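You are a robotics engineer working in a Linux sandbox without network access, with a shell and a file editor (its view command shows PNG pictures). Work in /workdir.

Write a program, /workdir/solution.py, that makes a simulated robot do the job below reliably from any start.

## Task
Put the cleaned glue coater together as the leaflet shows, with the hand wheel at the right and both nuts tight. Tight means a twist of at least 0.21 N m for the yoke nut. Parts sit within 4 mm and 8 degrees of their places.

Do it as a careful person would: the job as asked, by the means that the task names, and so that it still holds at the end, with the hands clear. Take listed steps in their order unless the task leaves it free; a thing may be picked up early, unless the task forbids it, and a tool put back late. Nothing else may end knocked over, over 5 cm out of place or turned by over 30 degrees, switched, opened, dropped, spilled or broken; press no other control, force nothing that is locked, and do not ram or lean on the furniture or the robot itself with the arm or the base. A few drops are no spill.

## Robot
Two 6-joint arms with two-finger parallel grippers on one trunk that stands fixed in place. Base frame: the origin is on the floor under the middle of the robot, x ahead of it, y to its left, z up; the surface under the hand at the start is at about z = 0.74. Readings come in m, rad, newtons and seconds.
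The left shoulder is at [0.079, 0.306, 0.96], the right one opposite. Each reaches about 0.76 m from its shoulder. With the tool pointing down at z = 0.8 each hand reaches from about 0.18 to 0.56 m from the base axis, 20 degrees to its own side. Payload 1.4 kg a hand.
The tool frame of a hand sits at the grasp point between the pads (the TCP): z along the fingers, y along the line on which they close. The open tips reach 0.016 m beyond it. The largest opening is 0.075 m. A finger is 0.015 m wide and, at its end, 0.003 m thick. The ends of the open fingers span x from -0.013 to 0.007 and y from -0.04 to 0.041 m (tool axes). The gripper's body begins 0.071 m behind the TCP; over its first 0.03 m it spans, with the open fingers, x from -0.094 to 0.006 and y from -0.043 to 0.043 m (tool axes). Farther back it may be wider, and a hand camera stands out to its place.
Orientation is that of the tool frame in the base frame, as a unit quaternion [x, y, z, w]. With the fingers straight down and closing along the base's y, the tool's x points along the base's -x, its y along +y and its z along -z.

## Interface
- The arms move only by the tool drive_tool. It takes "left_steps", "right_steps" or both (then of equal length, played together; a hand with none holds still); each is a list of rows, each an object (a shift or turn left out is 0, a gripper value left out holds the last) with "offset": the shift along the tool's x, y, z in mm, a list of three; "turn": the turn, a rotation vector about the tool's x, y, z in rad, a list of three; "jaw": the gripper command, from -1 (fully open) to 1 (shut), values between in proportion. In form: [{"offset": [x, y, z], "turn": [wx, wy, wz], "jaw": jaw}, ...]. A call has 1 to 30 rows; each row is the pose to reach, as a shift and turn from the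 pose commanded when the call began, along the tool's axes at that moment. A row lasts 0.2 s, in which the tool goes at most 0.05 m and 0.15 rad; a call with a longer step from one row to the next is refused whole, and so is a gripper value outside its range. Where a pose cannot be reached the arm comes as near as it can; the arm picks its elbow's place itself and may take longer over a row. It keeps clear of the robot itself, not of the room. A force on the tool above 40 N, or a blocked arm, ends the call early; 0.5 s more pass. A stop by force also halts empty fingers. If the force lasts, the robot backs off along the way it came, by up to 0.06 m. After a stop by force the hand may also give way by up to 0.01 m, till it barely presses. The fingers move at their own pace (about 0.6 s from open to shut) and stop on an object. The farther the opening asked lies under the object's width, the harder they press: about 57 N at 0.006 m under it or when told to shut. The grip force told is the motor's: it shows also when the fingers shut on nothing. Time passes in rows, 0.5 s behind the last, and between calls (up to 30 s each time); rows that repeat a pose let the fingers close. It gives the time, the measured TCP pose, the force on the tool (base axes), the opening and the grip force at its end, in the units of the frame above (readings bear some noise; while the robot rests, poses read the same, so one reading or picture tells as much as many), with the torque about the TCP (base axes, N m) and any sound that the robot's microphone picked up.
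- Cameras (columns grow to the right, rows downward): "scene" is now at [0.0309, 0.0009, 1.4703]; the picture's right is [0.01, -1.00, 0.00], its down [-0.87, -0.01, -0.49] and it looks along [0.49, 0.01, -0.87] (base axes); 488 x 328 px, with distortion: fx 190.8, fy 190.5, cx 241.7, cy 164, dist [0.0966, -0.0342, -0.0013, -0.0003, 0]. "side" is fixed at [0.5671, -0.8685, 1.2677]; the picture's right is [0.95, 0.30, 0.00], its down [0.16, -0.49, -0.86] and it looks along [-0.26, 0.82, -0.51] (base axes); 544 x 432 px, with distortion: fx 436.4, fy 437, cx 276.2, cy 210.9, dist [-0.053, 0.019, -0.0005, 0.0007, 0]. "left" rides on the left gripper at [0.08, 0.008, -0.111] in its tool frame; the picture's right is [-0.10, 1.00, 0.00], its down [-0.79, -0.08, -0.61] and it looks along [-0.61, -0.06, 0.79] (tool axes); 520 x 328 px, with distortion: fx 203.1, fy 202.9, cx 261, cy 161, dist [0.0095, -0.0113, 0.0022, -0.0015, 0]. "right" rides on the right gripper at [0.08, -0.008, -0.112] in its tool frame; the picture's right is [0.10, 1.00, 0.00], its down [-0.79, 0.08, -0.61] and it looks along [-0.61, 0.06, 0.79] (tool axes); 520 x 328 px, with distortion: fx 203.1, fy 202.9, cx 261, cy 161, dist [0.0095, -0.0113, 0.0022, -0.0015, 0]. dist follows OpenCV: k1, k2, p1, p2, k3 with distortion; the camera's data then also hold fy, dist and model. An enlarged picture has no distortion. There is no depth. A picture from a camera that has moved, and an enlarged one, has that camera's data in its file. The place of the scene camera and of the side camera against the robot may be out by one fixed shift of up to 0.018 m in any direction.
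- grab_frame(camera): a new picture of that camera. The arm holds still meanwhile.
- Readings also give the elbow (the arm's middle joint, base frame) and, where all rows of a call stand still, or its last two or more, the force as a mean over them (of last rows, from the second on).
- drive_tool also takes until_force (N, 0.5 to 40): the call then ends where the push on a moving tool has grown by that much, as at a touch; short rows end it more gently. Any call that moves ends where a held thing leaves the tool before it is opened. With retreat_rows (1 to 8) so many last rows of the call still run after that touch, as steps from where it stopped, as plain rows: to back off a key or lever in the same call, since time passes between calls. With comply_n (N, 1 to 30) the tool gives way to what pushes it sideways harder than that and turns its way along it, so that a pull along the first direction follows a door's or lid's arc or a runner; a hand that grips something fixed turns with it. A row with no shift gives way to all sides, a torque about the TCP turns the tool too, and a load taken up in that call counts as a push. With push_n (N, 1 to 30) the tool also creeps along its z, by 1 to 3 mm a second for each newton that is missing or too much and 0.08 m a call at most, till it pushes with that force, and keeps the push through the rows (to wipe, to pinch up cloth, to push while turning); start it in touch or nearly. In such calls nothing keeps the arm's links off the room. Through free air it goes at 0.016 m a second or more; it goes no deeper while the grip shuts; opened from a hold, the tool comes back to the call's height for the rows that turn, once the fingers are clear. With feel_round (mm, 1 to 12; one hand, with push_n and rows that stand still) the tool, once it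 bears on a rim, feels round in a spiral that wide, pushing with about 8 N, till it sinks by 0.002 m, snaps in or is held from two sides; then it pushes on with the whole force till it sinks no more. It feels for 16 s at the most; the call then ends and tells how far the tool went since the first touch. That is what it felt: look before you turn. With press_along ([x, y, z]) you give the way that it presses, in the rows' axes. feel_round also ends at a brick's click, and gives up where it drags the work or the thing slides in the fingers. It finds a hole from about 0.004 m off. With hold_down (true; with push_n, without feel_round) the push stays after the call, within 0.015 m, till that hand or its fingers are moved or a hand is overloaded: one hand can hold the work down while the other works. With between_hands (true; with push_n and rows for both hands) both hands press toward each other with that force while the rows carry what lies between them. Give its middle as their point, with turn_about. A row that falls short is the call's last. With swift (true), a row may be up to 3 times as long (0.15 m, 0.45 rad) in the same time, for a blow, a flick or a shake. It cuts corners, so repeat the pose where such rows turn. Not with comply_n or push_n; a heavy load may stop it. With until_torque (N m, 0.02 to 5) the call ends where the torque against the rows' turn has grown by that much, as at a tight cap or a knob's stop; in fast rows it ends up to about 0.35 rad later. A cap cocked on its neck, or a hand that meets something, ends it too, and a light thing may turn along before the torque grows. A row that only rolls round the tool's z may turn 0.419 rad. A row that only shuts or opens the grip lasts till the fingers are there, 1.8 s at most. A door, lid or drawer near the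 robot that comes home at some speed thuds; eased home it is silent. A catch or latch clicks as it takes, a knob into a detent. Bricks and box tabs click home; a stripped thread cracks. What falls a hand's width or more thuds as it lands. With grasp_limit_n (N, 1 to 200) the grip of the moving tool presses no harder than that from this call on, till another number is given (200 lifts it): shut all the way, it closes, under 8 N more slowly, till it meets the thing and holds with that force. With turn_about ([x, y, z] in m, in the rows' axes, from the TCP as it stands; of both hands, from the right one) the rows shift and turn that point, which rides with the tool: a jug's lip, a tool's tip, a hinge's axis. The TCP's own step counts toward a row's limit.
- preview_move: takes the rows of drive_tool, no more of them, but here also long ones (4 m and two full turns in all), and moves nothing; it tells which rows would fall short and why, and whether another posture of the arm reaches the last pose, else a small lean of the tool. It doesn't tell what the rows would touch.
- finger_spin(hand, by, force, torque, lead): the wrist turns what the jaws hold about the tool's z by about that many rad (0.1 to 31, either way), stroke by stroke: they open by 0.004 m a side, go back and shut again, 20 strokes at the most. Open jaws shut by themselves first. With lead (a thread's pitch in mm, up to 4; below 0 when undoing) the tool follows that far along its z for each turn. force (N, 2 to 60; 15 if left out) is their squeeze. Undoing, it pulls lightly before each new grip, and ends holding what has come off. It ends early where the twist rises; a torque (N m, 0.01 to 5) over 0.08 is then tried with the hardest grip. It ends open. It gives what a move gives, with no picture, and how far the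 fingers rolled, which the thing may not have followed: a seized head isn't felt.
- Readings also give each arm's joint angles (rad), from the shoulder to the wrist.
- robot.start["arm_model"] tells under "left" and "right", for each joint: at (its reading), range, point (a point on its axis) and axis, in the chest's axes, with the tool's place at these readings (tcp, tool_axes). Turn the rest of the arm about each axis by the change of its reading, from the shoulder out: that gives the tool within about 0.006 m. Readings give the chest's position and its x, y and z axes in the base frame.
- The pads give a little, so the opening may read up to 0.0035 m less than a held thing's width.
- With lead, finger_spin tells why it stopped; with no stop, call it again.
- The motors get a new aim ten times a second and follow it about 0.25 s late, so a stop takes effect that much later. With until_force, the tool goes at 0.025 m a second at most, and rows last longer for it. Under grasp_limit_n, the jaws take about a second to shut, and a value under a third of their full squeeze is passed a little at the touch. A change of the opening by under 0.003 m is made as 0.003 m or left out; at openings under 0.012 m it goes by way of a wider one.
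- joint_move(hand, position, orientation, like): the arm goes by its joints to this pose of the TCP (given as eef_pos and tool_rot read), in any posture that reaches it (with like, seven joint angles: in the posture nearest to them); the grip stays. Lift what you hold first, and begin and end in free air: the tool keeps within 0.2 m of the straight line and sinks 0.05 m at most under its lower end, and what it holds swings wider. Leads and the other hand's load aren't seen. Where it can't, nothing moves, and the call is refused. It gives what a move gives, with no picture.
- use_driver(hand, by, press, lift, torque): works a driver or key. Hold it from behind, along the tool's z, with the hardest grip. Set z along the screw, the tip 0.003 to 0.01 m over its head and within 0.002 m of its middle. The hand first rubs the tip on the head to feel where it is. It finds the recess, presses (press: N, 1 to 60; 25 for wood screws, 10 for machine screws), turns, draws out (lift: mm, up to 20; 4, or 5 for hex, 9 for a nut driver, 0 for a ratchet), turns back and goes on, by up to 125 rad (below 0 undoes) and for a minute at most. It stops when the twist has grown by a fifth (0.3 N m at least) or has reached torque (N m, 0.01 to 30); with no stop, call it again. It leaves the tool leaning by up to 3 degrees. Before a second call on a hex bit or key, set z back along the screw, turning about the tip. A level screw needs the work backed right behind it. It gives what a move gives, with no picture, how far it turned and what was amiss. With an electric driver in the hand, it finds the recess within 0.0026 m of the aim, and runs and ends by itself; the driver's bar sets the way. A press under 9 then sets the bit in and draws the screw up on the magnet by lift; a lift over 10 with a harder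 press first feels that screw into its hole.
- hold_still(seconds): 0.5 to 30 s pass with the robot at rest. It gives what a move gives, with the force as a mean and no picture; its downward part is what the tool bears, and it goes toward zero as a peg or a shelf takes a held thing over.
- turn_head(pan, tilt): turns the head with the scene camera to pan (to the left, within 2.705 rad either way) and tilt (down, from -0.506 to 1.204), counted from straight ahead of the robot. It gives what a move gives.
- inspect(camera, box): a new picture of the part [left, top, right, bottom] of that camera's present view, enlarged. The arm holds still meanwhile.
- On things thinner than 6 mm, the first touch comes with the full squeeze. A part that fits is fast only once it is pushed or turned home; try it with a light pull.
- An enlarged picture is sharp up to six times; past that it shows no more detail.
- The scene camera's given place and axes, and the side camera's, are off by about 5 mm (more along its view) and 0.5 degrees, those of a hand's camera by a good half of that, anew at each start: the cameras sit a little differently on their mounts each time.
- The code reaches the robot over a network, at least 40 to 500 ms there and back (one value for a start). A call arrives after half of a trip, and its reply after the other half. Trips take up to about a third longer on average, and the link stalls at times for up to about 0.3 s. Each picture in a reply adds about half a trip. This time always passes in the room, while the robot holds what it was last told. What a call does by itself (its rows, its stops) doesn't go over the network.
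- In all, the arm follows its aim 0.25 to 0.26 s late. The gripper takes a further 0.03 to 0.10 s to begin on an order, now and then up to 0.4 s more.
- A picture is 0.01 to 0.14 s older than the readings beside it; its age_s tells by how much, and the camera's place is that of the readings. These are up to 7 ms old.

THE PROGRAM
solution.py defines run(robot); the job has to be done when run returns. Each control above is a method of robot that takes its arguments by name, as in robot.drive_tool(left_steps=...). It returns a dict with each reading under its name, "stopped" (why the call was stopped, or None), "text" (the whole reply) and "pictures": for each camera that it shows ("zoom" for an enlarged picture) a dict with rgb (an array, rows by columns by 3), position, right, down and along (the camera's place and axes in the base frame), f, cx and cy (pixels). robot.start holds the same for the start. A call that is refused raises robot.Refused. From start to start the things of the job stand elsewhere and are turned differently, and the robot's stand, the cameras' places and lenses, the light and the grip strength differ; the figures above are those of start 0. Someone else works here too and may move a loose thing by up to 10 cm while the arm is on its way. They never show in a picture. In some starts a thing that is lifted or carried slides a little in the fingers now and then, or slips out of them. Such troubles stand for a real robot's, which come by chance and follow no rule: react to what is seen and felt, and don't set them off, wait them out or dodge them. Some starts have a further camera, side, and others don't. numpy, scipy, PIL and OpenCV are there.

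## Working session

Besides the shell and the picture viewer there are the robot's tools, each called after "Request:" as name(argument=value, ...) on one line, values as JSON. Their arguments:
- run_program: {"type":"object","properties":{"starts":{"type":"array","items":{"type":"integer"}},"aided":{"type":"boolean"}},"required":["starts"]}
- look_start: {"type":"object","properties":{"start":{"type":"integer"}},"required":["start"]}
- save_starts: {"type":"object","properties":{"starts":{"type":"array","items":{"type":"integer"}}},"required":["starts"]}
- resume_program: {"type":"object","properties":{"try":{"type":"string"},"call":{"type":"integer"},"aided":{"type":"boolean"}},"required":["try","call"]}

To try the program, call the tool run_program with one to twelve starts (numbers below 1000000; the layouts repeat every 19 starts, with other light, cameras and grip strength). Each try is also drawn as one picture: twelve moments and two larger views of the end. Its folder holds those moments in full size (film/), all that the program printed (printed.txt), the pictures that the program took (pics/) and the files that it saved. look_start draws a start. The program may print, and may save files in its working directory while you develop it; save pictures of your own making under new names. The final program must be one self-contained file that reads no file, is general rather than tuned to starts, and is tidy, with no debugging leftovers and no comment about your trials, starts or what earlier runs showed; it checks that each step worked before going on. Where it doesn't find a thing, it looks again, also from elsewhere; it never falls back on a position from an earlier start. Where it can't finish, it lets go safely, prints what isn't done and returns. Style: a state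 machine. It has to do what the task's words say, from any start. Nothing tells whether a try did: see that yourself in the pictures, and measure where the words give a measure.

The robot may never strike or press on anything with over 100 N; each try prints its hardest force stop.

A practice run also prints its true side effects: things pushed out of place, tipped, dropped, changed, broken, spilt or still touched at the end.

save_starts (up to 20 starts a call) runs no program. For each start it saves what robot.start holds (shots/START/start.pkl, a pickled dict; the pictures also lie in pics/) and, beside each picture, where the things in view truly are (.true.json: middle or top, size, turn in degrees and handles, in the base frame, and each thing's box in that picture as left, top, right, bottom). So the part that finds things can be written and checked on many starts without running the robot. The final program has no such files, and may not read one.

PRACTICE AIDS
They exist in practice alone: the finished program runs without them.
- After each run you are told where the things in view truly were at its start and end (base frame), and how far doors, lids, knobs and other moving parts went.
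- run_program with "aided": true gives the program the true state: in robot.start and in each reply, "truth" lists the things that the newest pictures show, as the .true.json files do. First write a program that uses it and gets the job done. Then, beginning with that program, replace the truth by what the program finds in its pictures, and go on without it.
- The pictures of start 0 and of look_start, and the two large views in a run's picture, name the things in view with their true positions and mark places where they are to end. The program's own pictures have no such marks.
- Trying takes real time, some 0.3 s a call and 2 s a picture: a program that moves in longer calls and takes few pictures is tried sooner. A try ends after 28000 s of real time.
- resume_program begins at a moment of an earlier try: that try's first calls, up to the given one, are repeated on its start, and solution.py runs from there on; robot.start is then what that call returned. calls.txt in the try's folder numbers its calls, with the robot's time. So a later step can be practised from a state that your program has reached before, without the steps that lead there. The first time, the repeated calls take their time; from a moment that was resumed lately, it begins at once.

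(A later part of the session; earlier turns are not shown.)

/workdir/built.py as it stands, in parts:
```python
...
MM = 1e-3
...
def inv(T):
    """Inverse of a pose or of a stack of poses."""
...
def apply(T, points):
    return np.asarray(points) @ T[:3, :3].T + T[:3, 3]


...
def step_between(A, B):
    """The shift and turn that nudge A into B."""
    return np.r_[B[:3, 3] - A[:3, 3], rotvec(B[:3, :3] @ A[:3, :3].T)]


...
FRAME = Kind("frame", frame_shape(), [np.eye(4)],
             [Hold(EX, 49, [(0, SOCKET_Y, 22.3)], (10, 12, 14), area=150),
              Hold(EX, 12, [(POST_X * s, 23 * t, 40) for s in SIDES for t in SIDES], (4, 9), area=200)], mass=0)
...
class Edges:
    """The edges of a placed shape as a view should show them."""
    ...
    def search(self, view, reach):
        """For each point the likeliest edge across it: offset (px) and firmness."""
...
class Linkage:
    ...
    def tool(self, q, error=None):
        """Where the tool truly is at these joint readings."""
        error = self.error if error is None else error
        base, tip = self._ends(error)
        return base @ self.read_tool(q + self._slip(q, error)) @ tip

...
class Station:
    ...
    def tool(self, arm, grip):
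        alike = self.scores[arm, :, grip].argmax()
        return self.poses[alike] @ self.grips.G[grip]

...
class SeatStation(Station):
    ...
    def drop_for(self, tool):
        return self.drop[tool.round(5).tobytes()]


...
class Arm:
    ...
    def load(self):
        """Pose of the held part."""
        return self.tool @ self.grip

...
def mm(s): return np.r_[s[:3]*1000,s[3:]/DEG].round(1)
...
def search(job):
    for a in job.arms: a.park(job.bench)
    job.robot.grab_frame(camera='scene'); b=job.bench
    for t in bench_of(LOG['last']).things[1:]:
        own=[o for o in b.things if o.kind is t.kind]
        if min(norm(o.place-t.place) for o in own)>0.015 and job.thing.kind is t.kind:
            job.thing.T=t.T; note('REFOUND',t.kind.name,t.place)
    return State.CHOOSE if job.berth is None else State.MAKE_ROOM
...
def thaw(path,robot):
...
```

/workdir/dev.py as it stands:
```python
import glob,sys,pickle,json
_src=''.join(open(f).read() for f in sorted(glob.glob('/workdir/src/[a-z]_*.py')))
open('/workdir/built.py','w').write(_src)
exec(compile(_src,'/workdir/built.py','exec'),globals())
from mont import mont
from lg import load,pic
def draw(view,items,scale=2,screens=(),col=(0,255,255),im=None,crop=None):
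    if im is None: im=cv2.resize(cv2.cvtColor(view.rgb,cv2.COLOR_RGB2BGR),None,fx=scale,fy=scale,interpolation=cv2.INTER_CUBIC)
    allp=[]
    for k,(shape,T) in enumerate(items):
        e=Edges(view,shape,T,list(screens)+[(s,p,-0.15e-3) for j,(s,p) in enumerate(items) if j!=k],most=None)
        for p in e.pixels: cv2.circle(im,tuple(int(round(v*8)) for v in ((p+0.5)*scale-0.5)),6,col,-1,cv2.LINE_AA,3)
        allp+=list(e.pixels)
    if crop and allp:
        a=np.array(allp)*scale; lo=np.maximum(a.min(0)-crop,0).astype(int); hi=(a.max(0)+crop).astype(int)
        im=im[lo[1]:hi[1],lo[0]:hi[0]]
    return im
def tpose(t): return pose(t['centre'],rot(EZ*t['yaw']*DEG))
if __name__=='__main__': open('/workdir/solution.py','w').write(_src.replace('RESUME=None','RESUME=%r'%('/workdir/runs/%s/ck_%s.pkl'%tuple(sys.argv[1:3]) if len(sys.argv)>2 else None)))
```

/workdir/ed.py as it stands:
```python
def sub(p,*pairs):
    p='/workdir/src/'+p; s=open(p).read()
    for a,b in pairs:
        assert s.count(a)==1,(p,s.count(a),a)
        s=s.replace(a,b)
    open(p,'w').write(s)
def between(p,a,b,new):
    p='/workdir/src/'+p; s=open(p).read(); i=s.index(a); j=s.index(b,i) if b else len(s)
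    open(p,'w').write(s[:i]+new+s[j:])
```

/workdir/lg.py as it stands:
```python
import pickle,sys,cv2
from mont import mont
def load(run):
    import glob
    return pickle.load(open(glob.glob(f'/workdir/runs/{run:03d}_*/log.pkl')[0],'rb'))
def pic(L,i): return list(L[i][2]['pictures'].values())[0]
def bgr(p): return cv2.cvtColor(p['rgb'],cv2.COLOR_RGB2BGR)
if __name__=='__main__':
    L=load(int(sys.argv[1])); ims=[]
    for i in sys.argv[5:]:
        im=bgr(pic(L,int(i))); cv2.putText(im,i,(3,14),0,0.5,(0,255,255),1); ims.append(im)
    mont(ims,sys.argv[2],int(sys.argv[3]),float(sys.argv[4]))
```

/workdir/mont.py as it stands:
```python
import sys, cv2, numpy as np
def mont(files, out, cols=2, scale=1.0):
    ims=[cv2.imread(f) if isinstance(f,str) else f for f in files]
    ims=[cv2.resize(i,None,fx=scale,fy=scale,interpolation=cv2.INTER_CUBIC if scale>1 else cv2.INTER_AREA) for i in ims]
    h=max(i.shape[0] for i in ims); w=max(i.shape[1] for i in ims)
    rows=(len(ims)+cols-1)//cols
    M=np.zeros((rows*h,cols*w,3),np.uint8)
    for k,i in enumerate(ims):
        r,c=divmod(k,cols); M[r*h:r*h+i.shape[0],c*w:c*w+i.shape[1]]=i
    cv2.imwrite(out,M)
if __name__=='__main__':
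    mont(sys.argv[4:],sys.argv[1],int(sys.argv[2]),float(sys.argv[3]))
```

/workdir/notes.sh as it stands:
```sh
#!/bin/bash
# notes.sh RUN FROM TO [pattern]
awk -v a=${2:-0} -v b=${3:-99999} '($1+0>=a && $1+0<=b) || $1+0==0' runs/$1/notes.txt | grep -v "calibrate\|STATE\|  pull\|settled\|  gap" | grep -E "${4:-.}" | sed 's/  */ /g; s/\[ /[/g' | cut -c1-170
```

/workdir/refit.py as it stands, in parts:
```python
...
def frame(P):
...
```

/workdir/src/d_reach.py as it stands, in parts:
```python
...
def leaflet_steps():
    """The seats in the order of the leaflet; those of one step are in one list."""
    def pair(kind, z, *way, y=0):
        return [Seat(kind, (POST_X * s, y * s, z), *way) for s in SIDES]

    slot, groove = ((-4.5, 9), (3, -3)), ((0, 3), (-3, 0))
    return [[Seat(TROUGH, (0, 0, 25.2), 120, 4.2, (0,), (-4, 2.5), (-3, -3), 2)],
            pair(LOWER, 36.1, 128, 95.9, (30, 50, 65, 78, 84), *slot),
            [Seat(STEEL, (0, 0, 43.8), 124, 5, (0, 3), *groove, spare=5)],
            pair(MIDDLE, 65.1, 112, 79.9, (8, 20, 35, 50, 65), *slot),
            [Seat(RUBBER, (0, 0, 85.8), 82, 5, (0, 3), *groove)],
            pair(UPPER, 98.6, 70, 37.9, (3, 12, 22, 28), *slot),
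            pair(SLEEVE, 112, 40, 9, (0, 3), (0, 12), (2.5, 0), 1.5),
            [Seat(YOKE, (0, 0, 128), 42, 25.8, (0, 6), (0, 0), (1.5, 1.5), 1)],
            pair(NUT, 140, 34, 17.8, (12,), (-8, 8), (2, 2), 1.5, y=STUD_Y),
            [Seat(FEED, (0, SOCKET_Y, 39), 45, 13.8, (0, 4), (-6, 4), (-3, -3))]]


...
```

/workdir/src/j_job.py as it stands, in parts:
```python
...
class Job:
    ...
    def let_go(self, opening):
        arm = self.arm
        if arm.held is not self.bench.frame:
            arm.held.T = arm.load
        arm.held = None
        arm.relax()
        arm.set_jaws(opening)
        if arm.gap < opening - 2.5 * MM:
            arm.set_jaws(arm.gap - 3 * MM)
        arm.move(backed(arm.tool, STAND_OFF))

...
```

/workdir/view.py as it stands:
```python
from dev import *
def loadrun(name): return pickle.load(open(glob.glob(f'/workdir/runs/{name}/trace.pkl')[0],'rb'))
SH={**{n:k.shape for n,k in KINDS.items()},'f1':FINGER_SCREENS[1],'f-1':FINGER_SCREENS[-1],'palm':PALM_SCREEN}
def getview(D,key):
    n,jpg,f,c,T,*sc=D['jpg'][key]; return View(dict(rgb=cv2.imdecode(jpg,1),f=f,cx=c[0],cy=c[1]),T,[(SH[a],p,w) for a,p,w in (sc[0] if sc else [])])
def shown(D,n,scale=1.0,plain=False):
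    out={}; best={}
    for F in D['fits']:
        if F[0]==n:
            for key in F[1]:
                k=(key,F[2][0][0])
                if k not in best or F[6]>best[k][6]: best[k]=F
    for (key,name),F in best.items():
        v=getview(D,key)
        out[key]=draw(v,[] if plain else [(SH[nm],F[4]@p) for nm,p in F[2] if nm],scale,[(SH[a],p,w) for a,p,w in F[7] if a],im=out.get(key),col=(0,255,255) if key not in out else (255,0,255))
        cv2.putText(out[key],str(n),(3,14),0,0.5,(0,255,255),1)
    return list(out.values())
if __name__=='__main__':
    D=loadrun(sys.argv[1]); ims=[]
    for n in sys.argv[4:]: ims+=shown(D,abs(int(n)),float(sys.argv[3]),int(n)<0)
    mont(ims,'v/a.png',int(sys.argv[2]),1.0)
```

```bash
cd /workdir; sed 's/  */ /g' runs/017_start11/notes.txt | cut -c1-150 | grep -v STATE; python3 - <<'E'
import pickle,numpy as np
D=pickle.load(open('runs/017_start11/trace.pkl','rb'))
for i in range(20,30):
    n,kw,r=D['trace'][i]; print(i+229,n,np.round(r.get('left_eef_pos',[]),4),r.get('left_finger_gap'),r.get('left_force'),kw.get('left_steps',[{}])[-1].get('jaw'),r['stopped'])
E
```

```text
232 take steel roller 0.56 [-0.1 -2.4 -0.6 0.2 -0.2 -0.6]
235 settled [ 0.2 0.5 -0.6 0.1 -0. -0.1]
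236 gap 39.5 40.0
238 grip 0.53 737.13 [-1. -0. -0.8 0. -1.4 0.1]
241 grip 0.61 708.17 [ 0.1 -0.1 -0.5 0. 0.3 -0.2]
242 frame 0.67 [ 2.1 -2.4 -2. -0.4 -0.3 -0.3]
244 grip 0.55 575.67 [ 0. 0.1 0.2 0. -0.3 0.2]
245 frame 0.72 [-0.4 1.3 0.5 0.1 0.1 0.2]
251 catch [ 3. -0.] [-0. -3.] [3.295 0.499 5.681] [ 3.877 -1.333 -0.98 ] [-1.134 -0.965 -2.595] [ 1.174 -1.567 -3.909]
259 frame 0.43 [-2.1 -9.4 0.9 -2.2 0.5 -0. ]
262 frame 0.63 [-1. -1.9 -1.2 -0.2 0.3 0.1]
262 CHECK steel roller 0.28 2742.64 [ 0.9 7.4 14.6 1.5 5.6 -1.2] 9.91
266 frame 0.63 [-1.9 -1.1 -1.2 0.1 0.3 -0.3]
266 CHECK steel roller 0.27 3899.55 [ 1.3 7.3 14.8 0.1 5.6 -1. ] 9.98
266 TROUBLE the steel roller does not show in its seat
267 TRUE steel roller [10. 3. 58.] -1.0 28
269 PLAN steel roller 1 left 40.0 -4.1 15.32 18.27
271 take steel roller 0.28 [ 4.7 -8.2 9.1 -1.5 -3.7 -1.8]
271 TROUBLE the steel roller is not where it was
273 PLAN steel roller 1 left 40.0 -4.1 15.32 18.27
275 take steel roller 0.24 [ 4.1 -6.6 8.8 -1.5 -3.4 -0.5]
275 TROUBLE the steel roller is not where it was
249 drive_tool [0.3829 0.062  0.7938] 0.0395 [-0.4, 0.7, -2.6] 1.0 None
250 drive_tool [0.3777 0.0618 0.7923] 0.0395 [4.2, -1.1, -2.4] 1.0 None
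251 drive_tool [0.3815 0.0614 0.7917] 0.0395 [-3.0, 1.9, -3.6] 1.0 None
252 drive_tool [0.3812 0.0608 0.7922] 0.0395 [0.5, 0.0, -4.1] 1.0 None
253 drive_tool [0.3802 0.0608 0.7913] 0.0395 [0.6, -0.4, -1.7] 1.0 None
254 drive_tool [0.3803 0.061  0.7912] 0.0437 [-0.4, 0.8, -0.7] -0.19999999999999996 None
255 drive_tool [0.3719 0.0641 0.8341] 0.0441 [1.2, 1.0, -4.8] -0.19999999999999996 None
256 drive_tool [0.3932 0.061  0.8849] 0.0452 [-0.4, 0.5, 0.3] -0.19999999999999996 None
257 drive_tool [0.397  0.0572 0.8605] 0.0452 [0.4, 0.5, 1.1] -0.19999999999999996 None
258 inspect [] None None None None
```

```bash
cd /workdir; cat > /tmp/m.py <<'E'
from dev import *
job,st,n=thaw('runs/017_start11/ck_255.pkl',None); a=job.arms[1]
D=pickle.load(open('runs/017_start11/trace.pkl','rb'))
q=np.delete(np.array(D['trace'][25][2]['left_joint angles']),2); T=inv(job.bench.frame.T)@a.linkage.tool(q)
print(T[:3],inv(a.grip)[:3,3]*1000, apply(T,np.array([[-6,22,16],[5.5,22,16],[-6,-22,16],[5.5,-22,16]])*MM)*1000, (T@a.grip)[:3,3]*1000, job.leg.goal.drop_for(job.leg.leave))
E
OMP_NUM_THREADS=1 python3 /tmp/m.py;  OMP_NUM_THREADS=1 python3 view.py 017_start11 3 1.2 232 238 244
```

```text
[[-0.989  0.     0.148 -0.014]
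 [ 0.     1.    -0.    -0.002]
 [-0.148 -0.    -0.989  0.052]] [-13.985   1.224   7.019] [[ -5.939  19.835  36.581]
 [-17.312  19.838  34.879]
 [ -5.953 -24.166  36.596]
 [-17.326 -24.162  34.894]] [-0.25  -2.166 44.426] 0.003
```

View /workdir/v/a.png

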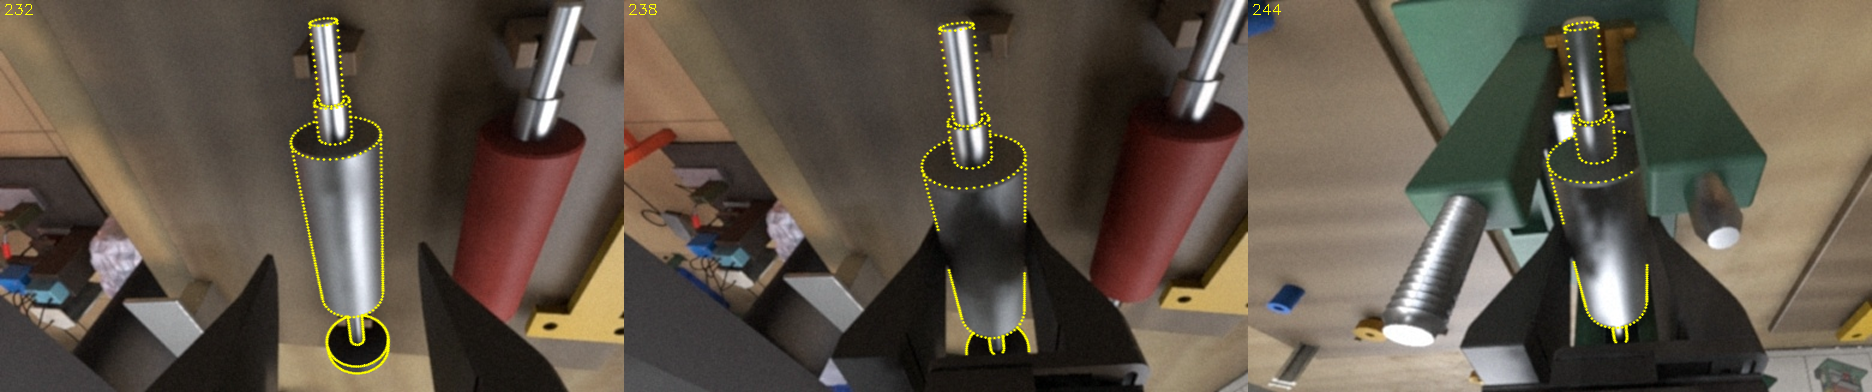

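```bash
cd /workdir; cat > /tmp/e.py <<'E'
from ed import *
sub('d_reach.py',('*groove, spare=5)','*groove, spare=2.4)'))
sub('j_job.py',('opening - 2.5 * MM','opening - 1.5 * MM'))
E
python3 /tmp/e.py; python3 dev.py 016_start11 228
```

```text
(no output)
```

Request:
resume_program(try="016_start11", call=228, aided=true)

```text
start 11: the program ran to its end; ended at 848 s after 229 calls; force stops 0; side effects: coater mid1 is still touched; picture: runs/018_start11/film.png
truly, at the start (base frame, m): coater frame middle [0.499, 0.113, 0.814], turned -1.0 degrees; glue trough middle [0.324, 0.551, 0.757], turned 3.0 degrees; feed table middle [0.301, 0.294, 0.773], turned 98.0 degrees; steel roller middle [0.43, 0.382, 0.777], turned -90.0 degrees; rubber roller middle [0.51, 0.393, 0.777], turned -90.0 degrees; yoke middle [0.584, 0.383, 0.761], turned -90.0 degrees; lower bearing middle [0.3, -0.164, 0.757], turned -178.0 degrees; middle bearing middle [0.588, -0.322, 0.77], turned 36.0 degrees; upper bearing middle [0.396, -0.348, 0.759], turned 128.0 degrees; spring sleeve middle [0.289, -0.075, 0.759], turned -49.0 degrees; lower bearing middle [0.439, -0.076, 0.757], turned -44.0 degrees; middle bearing middle [0.331, -0.331, 0.77], turned -35.0 degrees; upper bearing middle [0.419, -0.253, 0.761], turned -153.0 degrees; spring sleeve middle [0.475, -0.231, 0.759], turned -135.0 degrees; yoke nut middle [0.705, -0.155, 0.748], turned 88.0 degrees; yoke nut middle [0.538, -0.195, 0.757], turned 30.0 degrees
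truly, at the end (base frame, m): coater frame middle [0.395, 0.046, 0.814], turned -1.0 degrees; glue trough middle [0.394, 0.065, 0.765], turned -1.0 degrees; feed table middle [0.301, 0.294, 0.773], turned 98.0 degrees; steel roller middle [0.404, 0.064, 0.784], turned -1.0 degrees; rubber roller middle [0.51, 0.393, 0.777], turned -90.0 degrees; yoke middle [0.584, 0.383, 0.761], turned -90.0 degrees; lower bearing middle [0.316, 0.065, 0.776], turned 179.0 degrees; middle bearing middle [0.588, -0.322, 0.77], turned 36.0 degrees; upper bearing middle [0.396, -0.348, 0.759], turned 128.0 degrees; spring sleeve middle [0.289, -0.075, 0.759], turned -49.0 degrees; lower bearing middle [0.472, 0.064, 0.776], turned -1.0 degrees; middle bearing middle [0.274, 0.056, 0.951], turned 0.0 degrees; upper bearing middle [0.419, -0.253, 0.761], turned -153.0 degrees; spring sleeve middle [0.475, -0.231, 0.759], turned -135.0 degrees; yoke nut middle [0.705, -0.155, 0.748], turned 88.0 degrees; yoke nut middle [0.538, -0.195, 0.757], turned 30.0 degrees
```

```bash
cd /workdir; ./notes.sh 018_start11 0 | grep -v " frame 0.[5-9]\| grip 0.[5-9]"
```

```text
232 take steel roller 0.55 [-0.1 -3.1 -1.3 -0. -0. -0.6]
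250 catch [3. -0.] [-0. -3.] [2.862 0.013 5.135] [3.961 -0.683 -0.408] [-0.718 -0.623 -2.678] [0.541 0.601 -4.873]
262 CHECK steel roller 0.63 1407.83 [-2.1 0.3 1.6 -0.3 0.3 0.1] 0.87
263 TRUE steel roller [9. 0. 44.] 0.0 2
263 PLAN middle bearing 1 right 20.0 -1.89 10.0 9.88
267 take middle bearing 0.77 [-3. 4.9 -0.5 0.6 -0.4 -0.2]
287 catch [3. -3.] [-4.5 9. ] [2.647 -1.913 5.186] [1.937 -3.677 0.087] [-1.761 4.946 -1.09 ] [0.821 1.041 -21.593]
290 depth [-0.827 -0.55 -21.223] [-1. 0.3 -0.5]
291 down 8.0 [1.024 0.181 7.088]
303 CHECK middle bearing 0.74 2015.18 [-0.4 0.9 5.8 0.1 -1.8 -0.3] 2.57
306 CHECK middle bearing 0.7 2494.16 [-0.6 0.9 5.8 -0.1 -1.7 -0.9] 2.57
309 CHECK middle bearing 0.67 3688.2 [-0.5 0.9 5.9 -0.1 -1.7 -0.9] 2.59
309 NOT SEATED
310 TRUE middle bearing [-78. -0. 69.] 0.0 2
310 PLAN middle bearing 1 left 20.0 -1.82 4.75 4.36
314 take middle bearing 0.47 [-1.3 -8. 4.8 -0.8 1.9 1.5]
316 take middle bearing 0.79 [2.3 9.4 -3.6 2.3 -1.8 -0.9]
318 take middle bearing 0.4 [-0.9 -9.3 5. -4.7 1.1 -0.5]
325 grip 0.45 1513.37 [7.3 0.5 1.4 -0.6 8.1 -1. ]
338 catch [-3. 3.] [4.5 -9. ] [-3.479 4.958 9.389] [-3.102 3.14 1.03 ] [0.959 -3.197 1.029] [2.694 -4.193 -1.091]
341 frame 0.44 [0.8 0.2 -0.7 0.1 0. 0.3]
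341 depth [1.86 -3.352 5.822] [-0.8 -1.3 -1.5]
344 frame 0.33 [0.6 -2. -3.5 -0.1 0.7 0.7]
351 catch [3. 3.] [4.5 9. ] [-0.409 -0.497 30.498] [-2.811 11.075 6.008] [-11.954 2.662 7.935] [-10.77 3.505 5.422]
354 frame 0.32 [1.5 11.1 -2.1 2.4 -0.7 -0.3]
354 depth [-9.365 4.665 6.02 ] [-0.4 1.2 -4.3]
357 frame 0.34 [0.6 -0.7 -2.2 0.1 -0.2 0.4]
364 catch [-3. -3.] [-4.5 -9. ] [-8.9 2.634 22.225] [-9.325 3.922 6.409] [-0.049 11.056 12.62 ] [-3.432 7.452 5.645]
367 frame 0.34 [0.8 4.5 -2.8 0.9 -0.1 0.4]
367 depth [-0.865 8.903 6.087] [0.9 -0.7 -2.8]
370 frame 0.3 [2.4 8.7 -2.7 2.4 -0.1 -0. ]
377 catch [3. -3.] [-4.5 9. ] [-1.611 2.679 23.271] [-2.665 4.324 9.431] [-9.009 10.677 9.764] [-9.606 3.899 6.391]
380 frame 0.35 [0.5 4.4 -2.6 0.5 -0.7 0.3]
380 depth [-8.154 4.919 5.962] [-0.4 0.9 -3.9]
383 frame 0.35 [1. -1. -2.5 -0.2 -0.4 0.2]
390 catch [-3. 3.] [4.5 -9. ] [-8.25 8.762 22.504] [-7.753 5.372 12.901] [-0.168 -6.212 12.127] [-1.785 -9.362 5.802]
393 frame 0.38 [-0.4 -0.3 -0.4 0.4 0.4 -0.4]
393 depth [-0.062 -8.44 6.133] [-1.7 -1.2 -4.9]
396 frame 0.34 [0.1 -1. -2.2 0.6 0.5 0.1]
403 catch [3. 3.] [4.5 9. ] [-0.828 -1.424 30.721] [-3.285 10.726 5.505] [-12.654 3.325 8.433] [-10.109 3.406 5.429]
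406 frame 0.31 [1.9 10.2 -2.2 2.3 -0.5 -0.6]
406 depth [-9.165 3.911 6.09 ] [-0.5 1. -4.5]
409 frame 0.34 [0.5 -0.7 -2. 0.1 -0.3 0.4]
416 catch [-3. -3.] [-4.5 -9. ] [-10.098 4.606 20.835] [-8.893 2.255 6.332] [-0.534 11.546 11.727] [-3.001 6.707 5.75 ]
419 frame 0.32 [0.4 4. -2.7 0.9 -0.1 0.5]
419 depth [-1.151 8.408 6.373] [1.1 -0.8 -3. ]
422 frame 0.33 [1.5 5.7 -1.2 0.1 0.2 -0.2]
429 catch [3. -3.] [-4.5 9. ] [-0.521 1.606 21.829] [-2.682 2.545 11.848] [-8.474 10.536 10.283] [-9.914 3.918 6.447]
432 frame 0.35 [0.2 3.4 -2.8 0.5 -0.7 0.3]
432 depth [-8.301 4.888 5.876] [0.1 0.6 -3.9]
435 frame 0.35 [1.3 4.3 -1.4 0.8 -0.5 0.7]
442 catch [-3. 3.] [4.5 -9. ] [-9.481 9.424 21.391] [-9.075 9.113 15.352] [0.261 -4.697 11.068] [-1.724 -8.405 5.684]
445 frame 0.37 [-0.8 -1.8 -3.4 -0. 0.9 -0. ]
445 depth [-0.447 -8.201 6.051] [-1.6 -0.9 -5. ]
448 frame 0.33 [0.1 -1.2 -2.4 0.5 0.4 0.2]
453 catch [3. 3.] [4.5 9. ] [-0.47 8.229 22.764] [-1.344 6.272 13.891] [-11.922 -4.166 13.083] [-16.309 -6.715 6.51 ]
456 frame 0.45 [1.5 5.3 -0.7 1.1 0.5 -0.2]
456 depth [-29.88 -14.043 36.943] [-3.5 1.8 -5.1]
457 TROUBLE the middle bearing does not go in
```

```bash
cd /workdir; cat > /tmp/m.py <<'E'
from dev import *
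D=pickle.load(open('runs/018_start11/trace.pkl','rb'))
for n,hand,q0,path,aim,q,lag,held,y,free,push in D['follow']:
    if 329<=n<=351: print(n,hand,len(path),'goal',path[-1].round(2),'err',((q-path[-1])*1000).round(0),'aim-goal',((aim-path[-1])*1000).round(0))
E
OMP_NUM_THREADS=1 python3 /tmp/m.py;  OMP_NUM_THREADS=1 python3 view.py 018_start11 4 0.85 314 318 325 341 354
```

```text
331 left 9 goal [ 0.88  0.25  1.76  0.97  1.6  -0.75] err [ 1. -0.  1.  0.  2.  2.] aim-goal [  4. -25.  10. -10.  13.   8.]
332 left 1 goal [ 0.88  0.25  1.76  0.97  1.61 -0.74] err [-3. -2.  0. -4.  2. -1.] aim-goal [-5. 15. -2.  0. -0.  7.]
333 left 1 goal [ 0.88  0.25  1.76  0.97  1.61 -0.74] err [ 3.  3.  0.  0.  0. -1.] aim-goal [  3.  16.  -2.  10. -12.  -2.]
334 left 1 goal [ 0.88  0.25  1.76  0.97  1.61 -0.74] err [-3. -0.  0.  1.  0. -1.] aim-goal [ -5. -25.  -2.   0.  -0.  -2.]
335 left 5 goal [ 0.88  0.26  1.79  0.93  1.61 -0.74] err [ 1. -0. -3.  0.  2. -2.] aim-goal [  1.  16.  10. -10.  -0.  -2.]
336 left 5 goal [ 0.88  0.28  1.76  0.94  1.61 -0.74] err [ -0.  -7.   5. -13.  -5.  -1.] aim-goal [ -1.  17. -26. -88. -15. -14.]
337 left 13 goal [ 0.77  0.33  1.71  0.99  1.42 -0.84] err [  4.  -5. -27.  20.   7.  -0.] aim-goal [  1.  16.  10.  -9. -13. -12.]
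338 left 1 goal [ 0.77  0.32  1.68  1.    1.43 -0.84] err [ 0. -2. -2.  0.  1.  0.] aim-goal [-2. -4. -2.  0. -1. -2.]
341 left 8 goal [ 0.77  0.32  1.6   1.11  1.43 -0.81] err [ 1. -1.  1.  1. -5. -3.] aim-goal [ -2. -25. -14.  10. -13.   8.]
344 left 9 goal [ 0.73  0.5   1.35  1.33  1.35 -0.93] err [ 4. -8.  1. -7. -4.  3.] aim-goal [ -5.  16. -14.  11. -14. -12.]
345 left 2 goal [ 0.73  0.51  1.37  1.33  1.38 -0.86] err [  3. -19. -10. -11. -18.  -1.] aim-goal [-7. 20. 10. 15. 11.  7.]
346 left 2 goal [ 0.73  0.51  1.37  1.33  1.38 -0.86] err [  3. -17. -10.  -9. -17.   1.] aim-goal [-9. 27. 15. 22. 18. -2.]
347 left 2 goal [ 0.73  0.51  1.37  1.33  1.38 -0.86] err [  2. -17. -10.  -7. -17.   1.] aim-goal [-9. 34. 21. 26. 24. -2.]
348 left 9 goal [ 0.73  0.52  1.4   1.3   1.38 -0.86] err [ 1. 19.  4. -2.  8.  1.] aim-goal [-4. 40. 26. -1. 31. -2.]
349 left 11 goal [ 0.74  0.52  1.4   1.29  1.38 -0.84] err [ -0.  16.   2.   8. -16.   6.] aim-goal [ 17. -11.  -6.   6. -84.  19.]
350 left 15 goal [ 0.77  0.3   1.7   1.    1.4  -0.89] err [-3. 15. -5. 42. -2. 13.] aim-goal [ -9.  40.  26.  -3.  -4. -13.]
351 left 1 goal [ 0.77  0.32  1.69  1.04  1.4  -0.88] err [-1. -2. -0.  3.  2. -2.] aim-goal [-4. 12.  9. 13. 14. -3.]
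```

View /workdir/v/a.png

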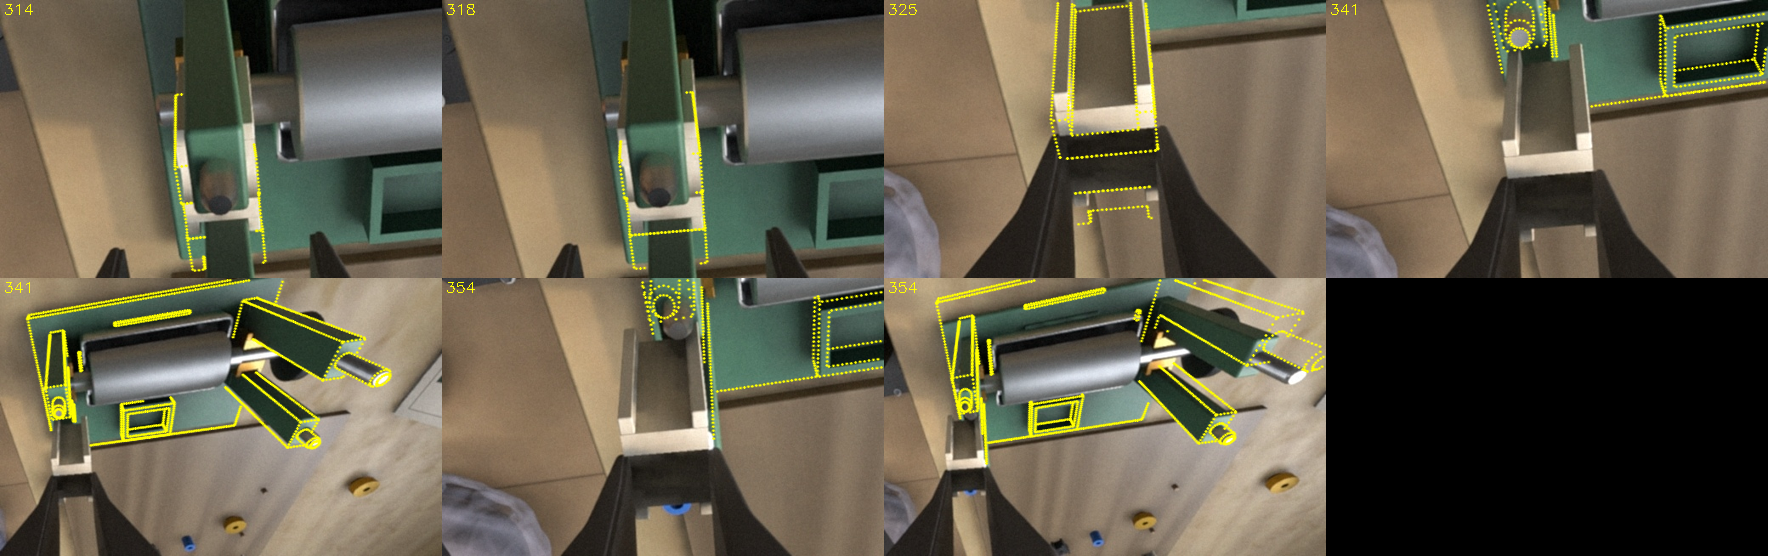

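```bash
cd /workdir; cat > /tmp/m.py <<'E'
from view import *
D=loadrun('018_start11'); ims=[]
for F in D['fits']:
    if F[0] in(341,344,354) and F[2][0][0]=='coater frame':
        sc=[(SH[a],p,w) for a,p,w in F[7] if a]; s=[]
        for key in F[1]:
            v=getview(D,key); e=Edges(v,FRAME.shape,F[4],sc); o,f=e.search(v,2.5); w=e.weight*np.where(e.outline,1,.6)/np.maximum(.12/e.depth,1)**2
            s.append((round(v.f),round(w.sum()),round(w@f/w.sum(),2),round(w@(f*np.exp(-.5*(o/1.2)**2))/w.sum(),2)))
            if F[0]==341 and len(ims)<2:
                im=cv2.resize(v.rgb[...,::-1],None,fx=1.8,fy=1.8,interpolation=cv2.INTER_CUBIC)
                for p,oo,ff in zip(e.pixels,o,f): cv2.circle(im,tuple(int(x) for x in (p+.5)*1.8),1,(0,255,255) if ff>.5 and abs(oo)<1.3 else (0,0,255),-1)
                ims.append(im)
        print(F[0],round(F[5],2),mm(step_between(F[3],F[4])),s)
mont(ims,'v/a.png',2,1.0)
E
OMP_NUM_THREADS=1 python3 /tmp/m.py
```

```text
341 0.44 [ 0.8  0.2 -0.7  0.1  0.   0.3] [(721, 1588, np.float64(0.64), np.float64(0.35)), (319, 3022, np.float64(0.78), np.float64(0.47))]
341 0.47 [-1.  -0.5 -0.6 -0.3  0.3  0.1] [(319, 3045, np.float64(0.79), np.float64(0.49))]
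341 0.44 [ 0.1 -0.2 -0.1 -0.   0.   0.1] [(721, 1652, np.float64(0.56), np.float64(0.35)), (319, 3057, np.float64(0.81), np.float64(0.49))]
344 0.3 [ 0.8 -0.  -1.1  0.4  0.2  0.5] [(721, 1278, np.float64(0.66), np.float64(0.32)), (327, 3075, np.float64(0.45), np.float64(0.3))]
344 0.32 [ 0.5 -1.9 -4.5  0.   0.3  0.7] [(327, 3075, np.float64(0.5), np.float64(0.31))]
344 0.33 [-1.4  0.   0.6 -0.1  0.6 -0.1] [(721, 1339, np.float64(0.6), np.float64(0.35)), (327, 3086, np.float64(0.52), np.float64(0.31))]
354 0.25 [ 1.4 -0.6 -0.  -0.6 -0.6 -0.5] [(721, 1740, np.float64(0.46), np.float64(0.3)), (310, 3422, np.float64(0.38), np.float64(0.23))]
354 0.3 [ 1.1  2.5  0.5  0.8 -0.6 -0.5] [(310, 3090, np.float64(0.51), np.float64(0.31))]
354 0.32 [ 0.2  0.3  0.2  0.  -0.1 -0.2] [(721, 1368, np.float64(0.62), np.float64(0.35)), (310, 3073, np.float64(0.5), np.float64(0.31))]
```

View /workdir/v/a.png

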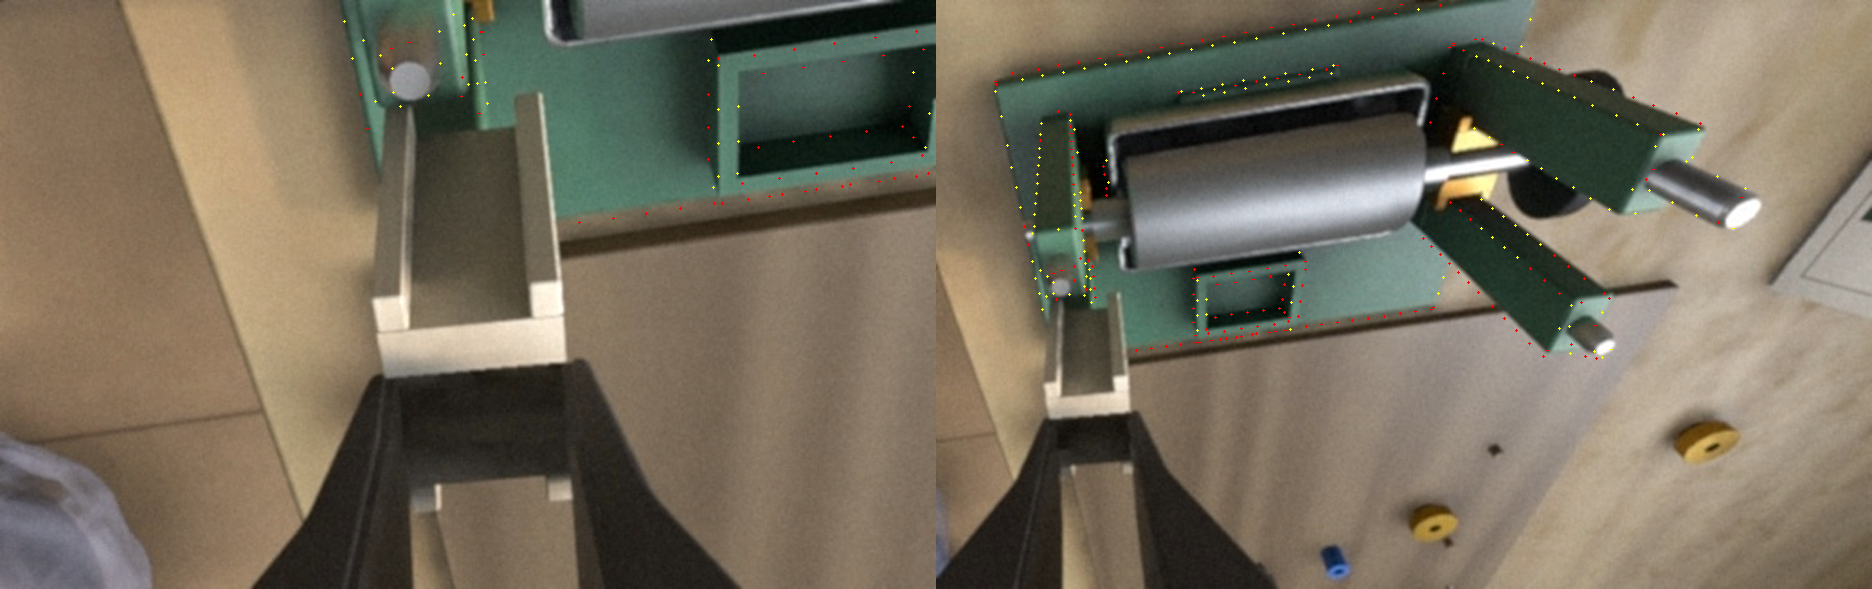

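```bash
cd /workdir; ls; wc -l src/*; cat dev.py ed.py notes.sh
```

```text
body_d.pkl
built.py
cal6.pkl
cal6b.pkl
calib.py
calib2.py
calib3.py
calib4.py
dev.py
ed.py
ex
fit_finger.py
fit_finger2.py
fit_frame.py
fit_parts.py
frame_fit.pkl
grip_view.py
kin.py
lagstat.py
layouts.py
lg.py
meas.py
mont.py
notes.sh
pics
refit.py
runs
shapes_p.py
shots
solution.py
src
start0
summ.py
v
view.py
   277 src/a_geom.py
   280 src/b_parts.py
   231 src/c_see.py
   253 src/d_reach.py
   268 src/e_plan.py
   246 src/f_arm.py
   219 src/g_measure.py
    33 src/h_survey.py
    93 src/i_fit.py
   198 src/j_job.py
   136 src/x_dev.py
  2234 total
import glob,sys,pickle,json
_src=''.join(open(f).read() for f in sorted(glob.glob('/workdir/src/[a-z]_*.py')))
open('/workdir/built.py','w').write(_src)
exec(compile(_src,'/workdir/built.py','exec'),globals())
from mont import mont
from lg import load,pic
def draw(view,items,scale=2,screens=(),col=(0,255,255),im=None,crop=None):
    if im is None: im=cv2.resize(cv2.cvtColor(view.rgb,cv2.COLOR_RGB2BGR),None,fx=scale,fy=scale,interpolation=cv2.INTER_CUBIC)
    allp=[]
    for k,(shape,T) in enumerate(items):
        e=Edges(view,shape,T,list(screens)+[(s,p,-0.15e-3) for j,(s,p) in enumerate(items) if j!=k],most=None)
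        for p in e.pixels: cv2.circle(im,tuple(int(round(v*8)) for v in ((p+0.5)*scale-0.5)),6,col,-1,cv2.LINE_AA,3)
        allp+=list(e.pixels)
    if crop and allp:
        a=np.array(allp)*scale; lo=np.maximum(a.min(0)-crop,0).astype(int); hi=(a.max(0)+crop).astype(int)
        im=im[lo[1]:hi[1],lo[0]:hi[0]]
    return im
def tpose(t): return pose(t['centre'],rot(EZ*t['yaw']*DEG))
if __name__=='__main__': open('/workdir/solution.py','w').write(_src.replace('RESUME=None','RESUME=%r'%('/workdir/runs/%s/ck_%s.pkl'%tuple(sys.argv[1:3]) if len(sys.argv)>2 else None)))
def sub(p,*pairs):
    p='/workdir/src/'+p; s=open(p).read()
    for a,b in pairs:
        assert s.count(a)==1,(p,s.count(a),a)
        s=s.replace(a,b)
    open(p,'w').write(s)
def between(p,a,b,new):
    p='/workdir/src/'+p; s=open(p).read(); i=s.index(a); j=s.index(b,i) if b else len(s)
    open(p,'w').write(s[:i]+new+s[j:])
#!/bin/bash
# notes.sh RUN FROM TO [pattern]
awk -v a=${2:-0} -v b=${3:-99999} '($1+0>=a && $1+0<=b) || $1+0==0' runs/$1/notes.txt | grep -v "calibrate\|STATE\|  pull\|settled\|  gap" | grep -E "${4:-.}" | sed 's/  */ /g; s/\[ /[/g' | cut -c1-170
```

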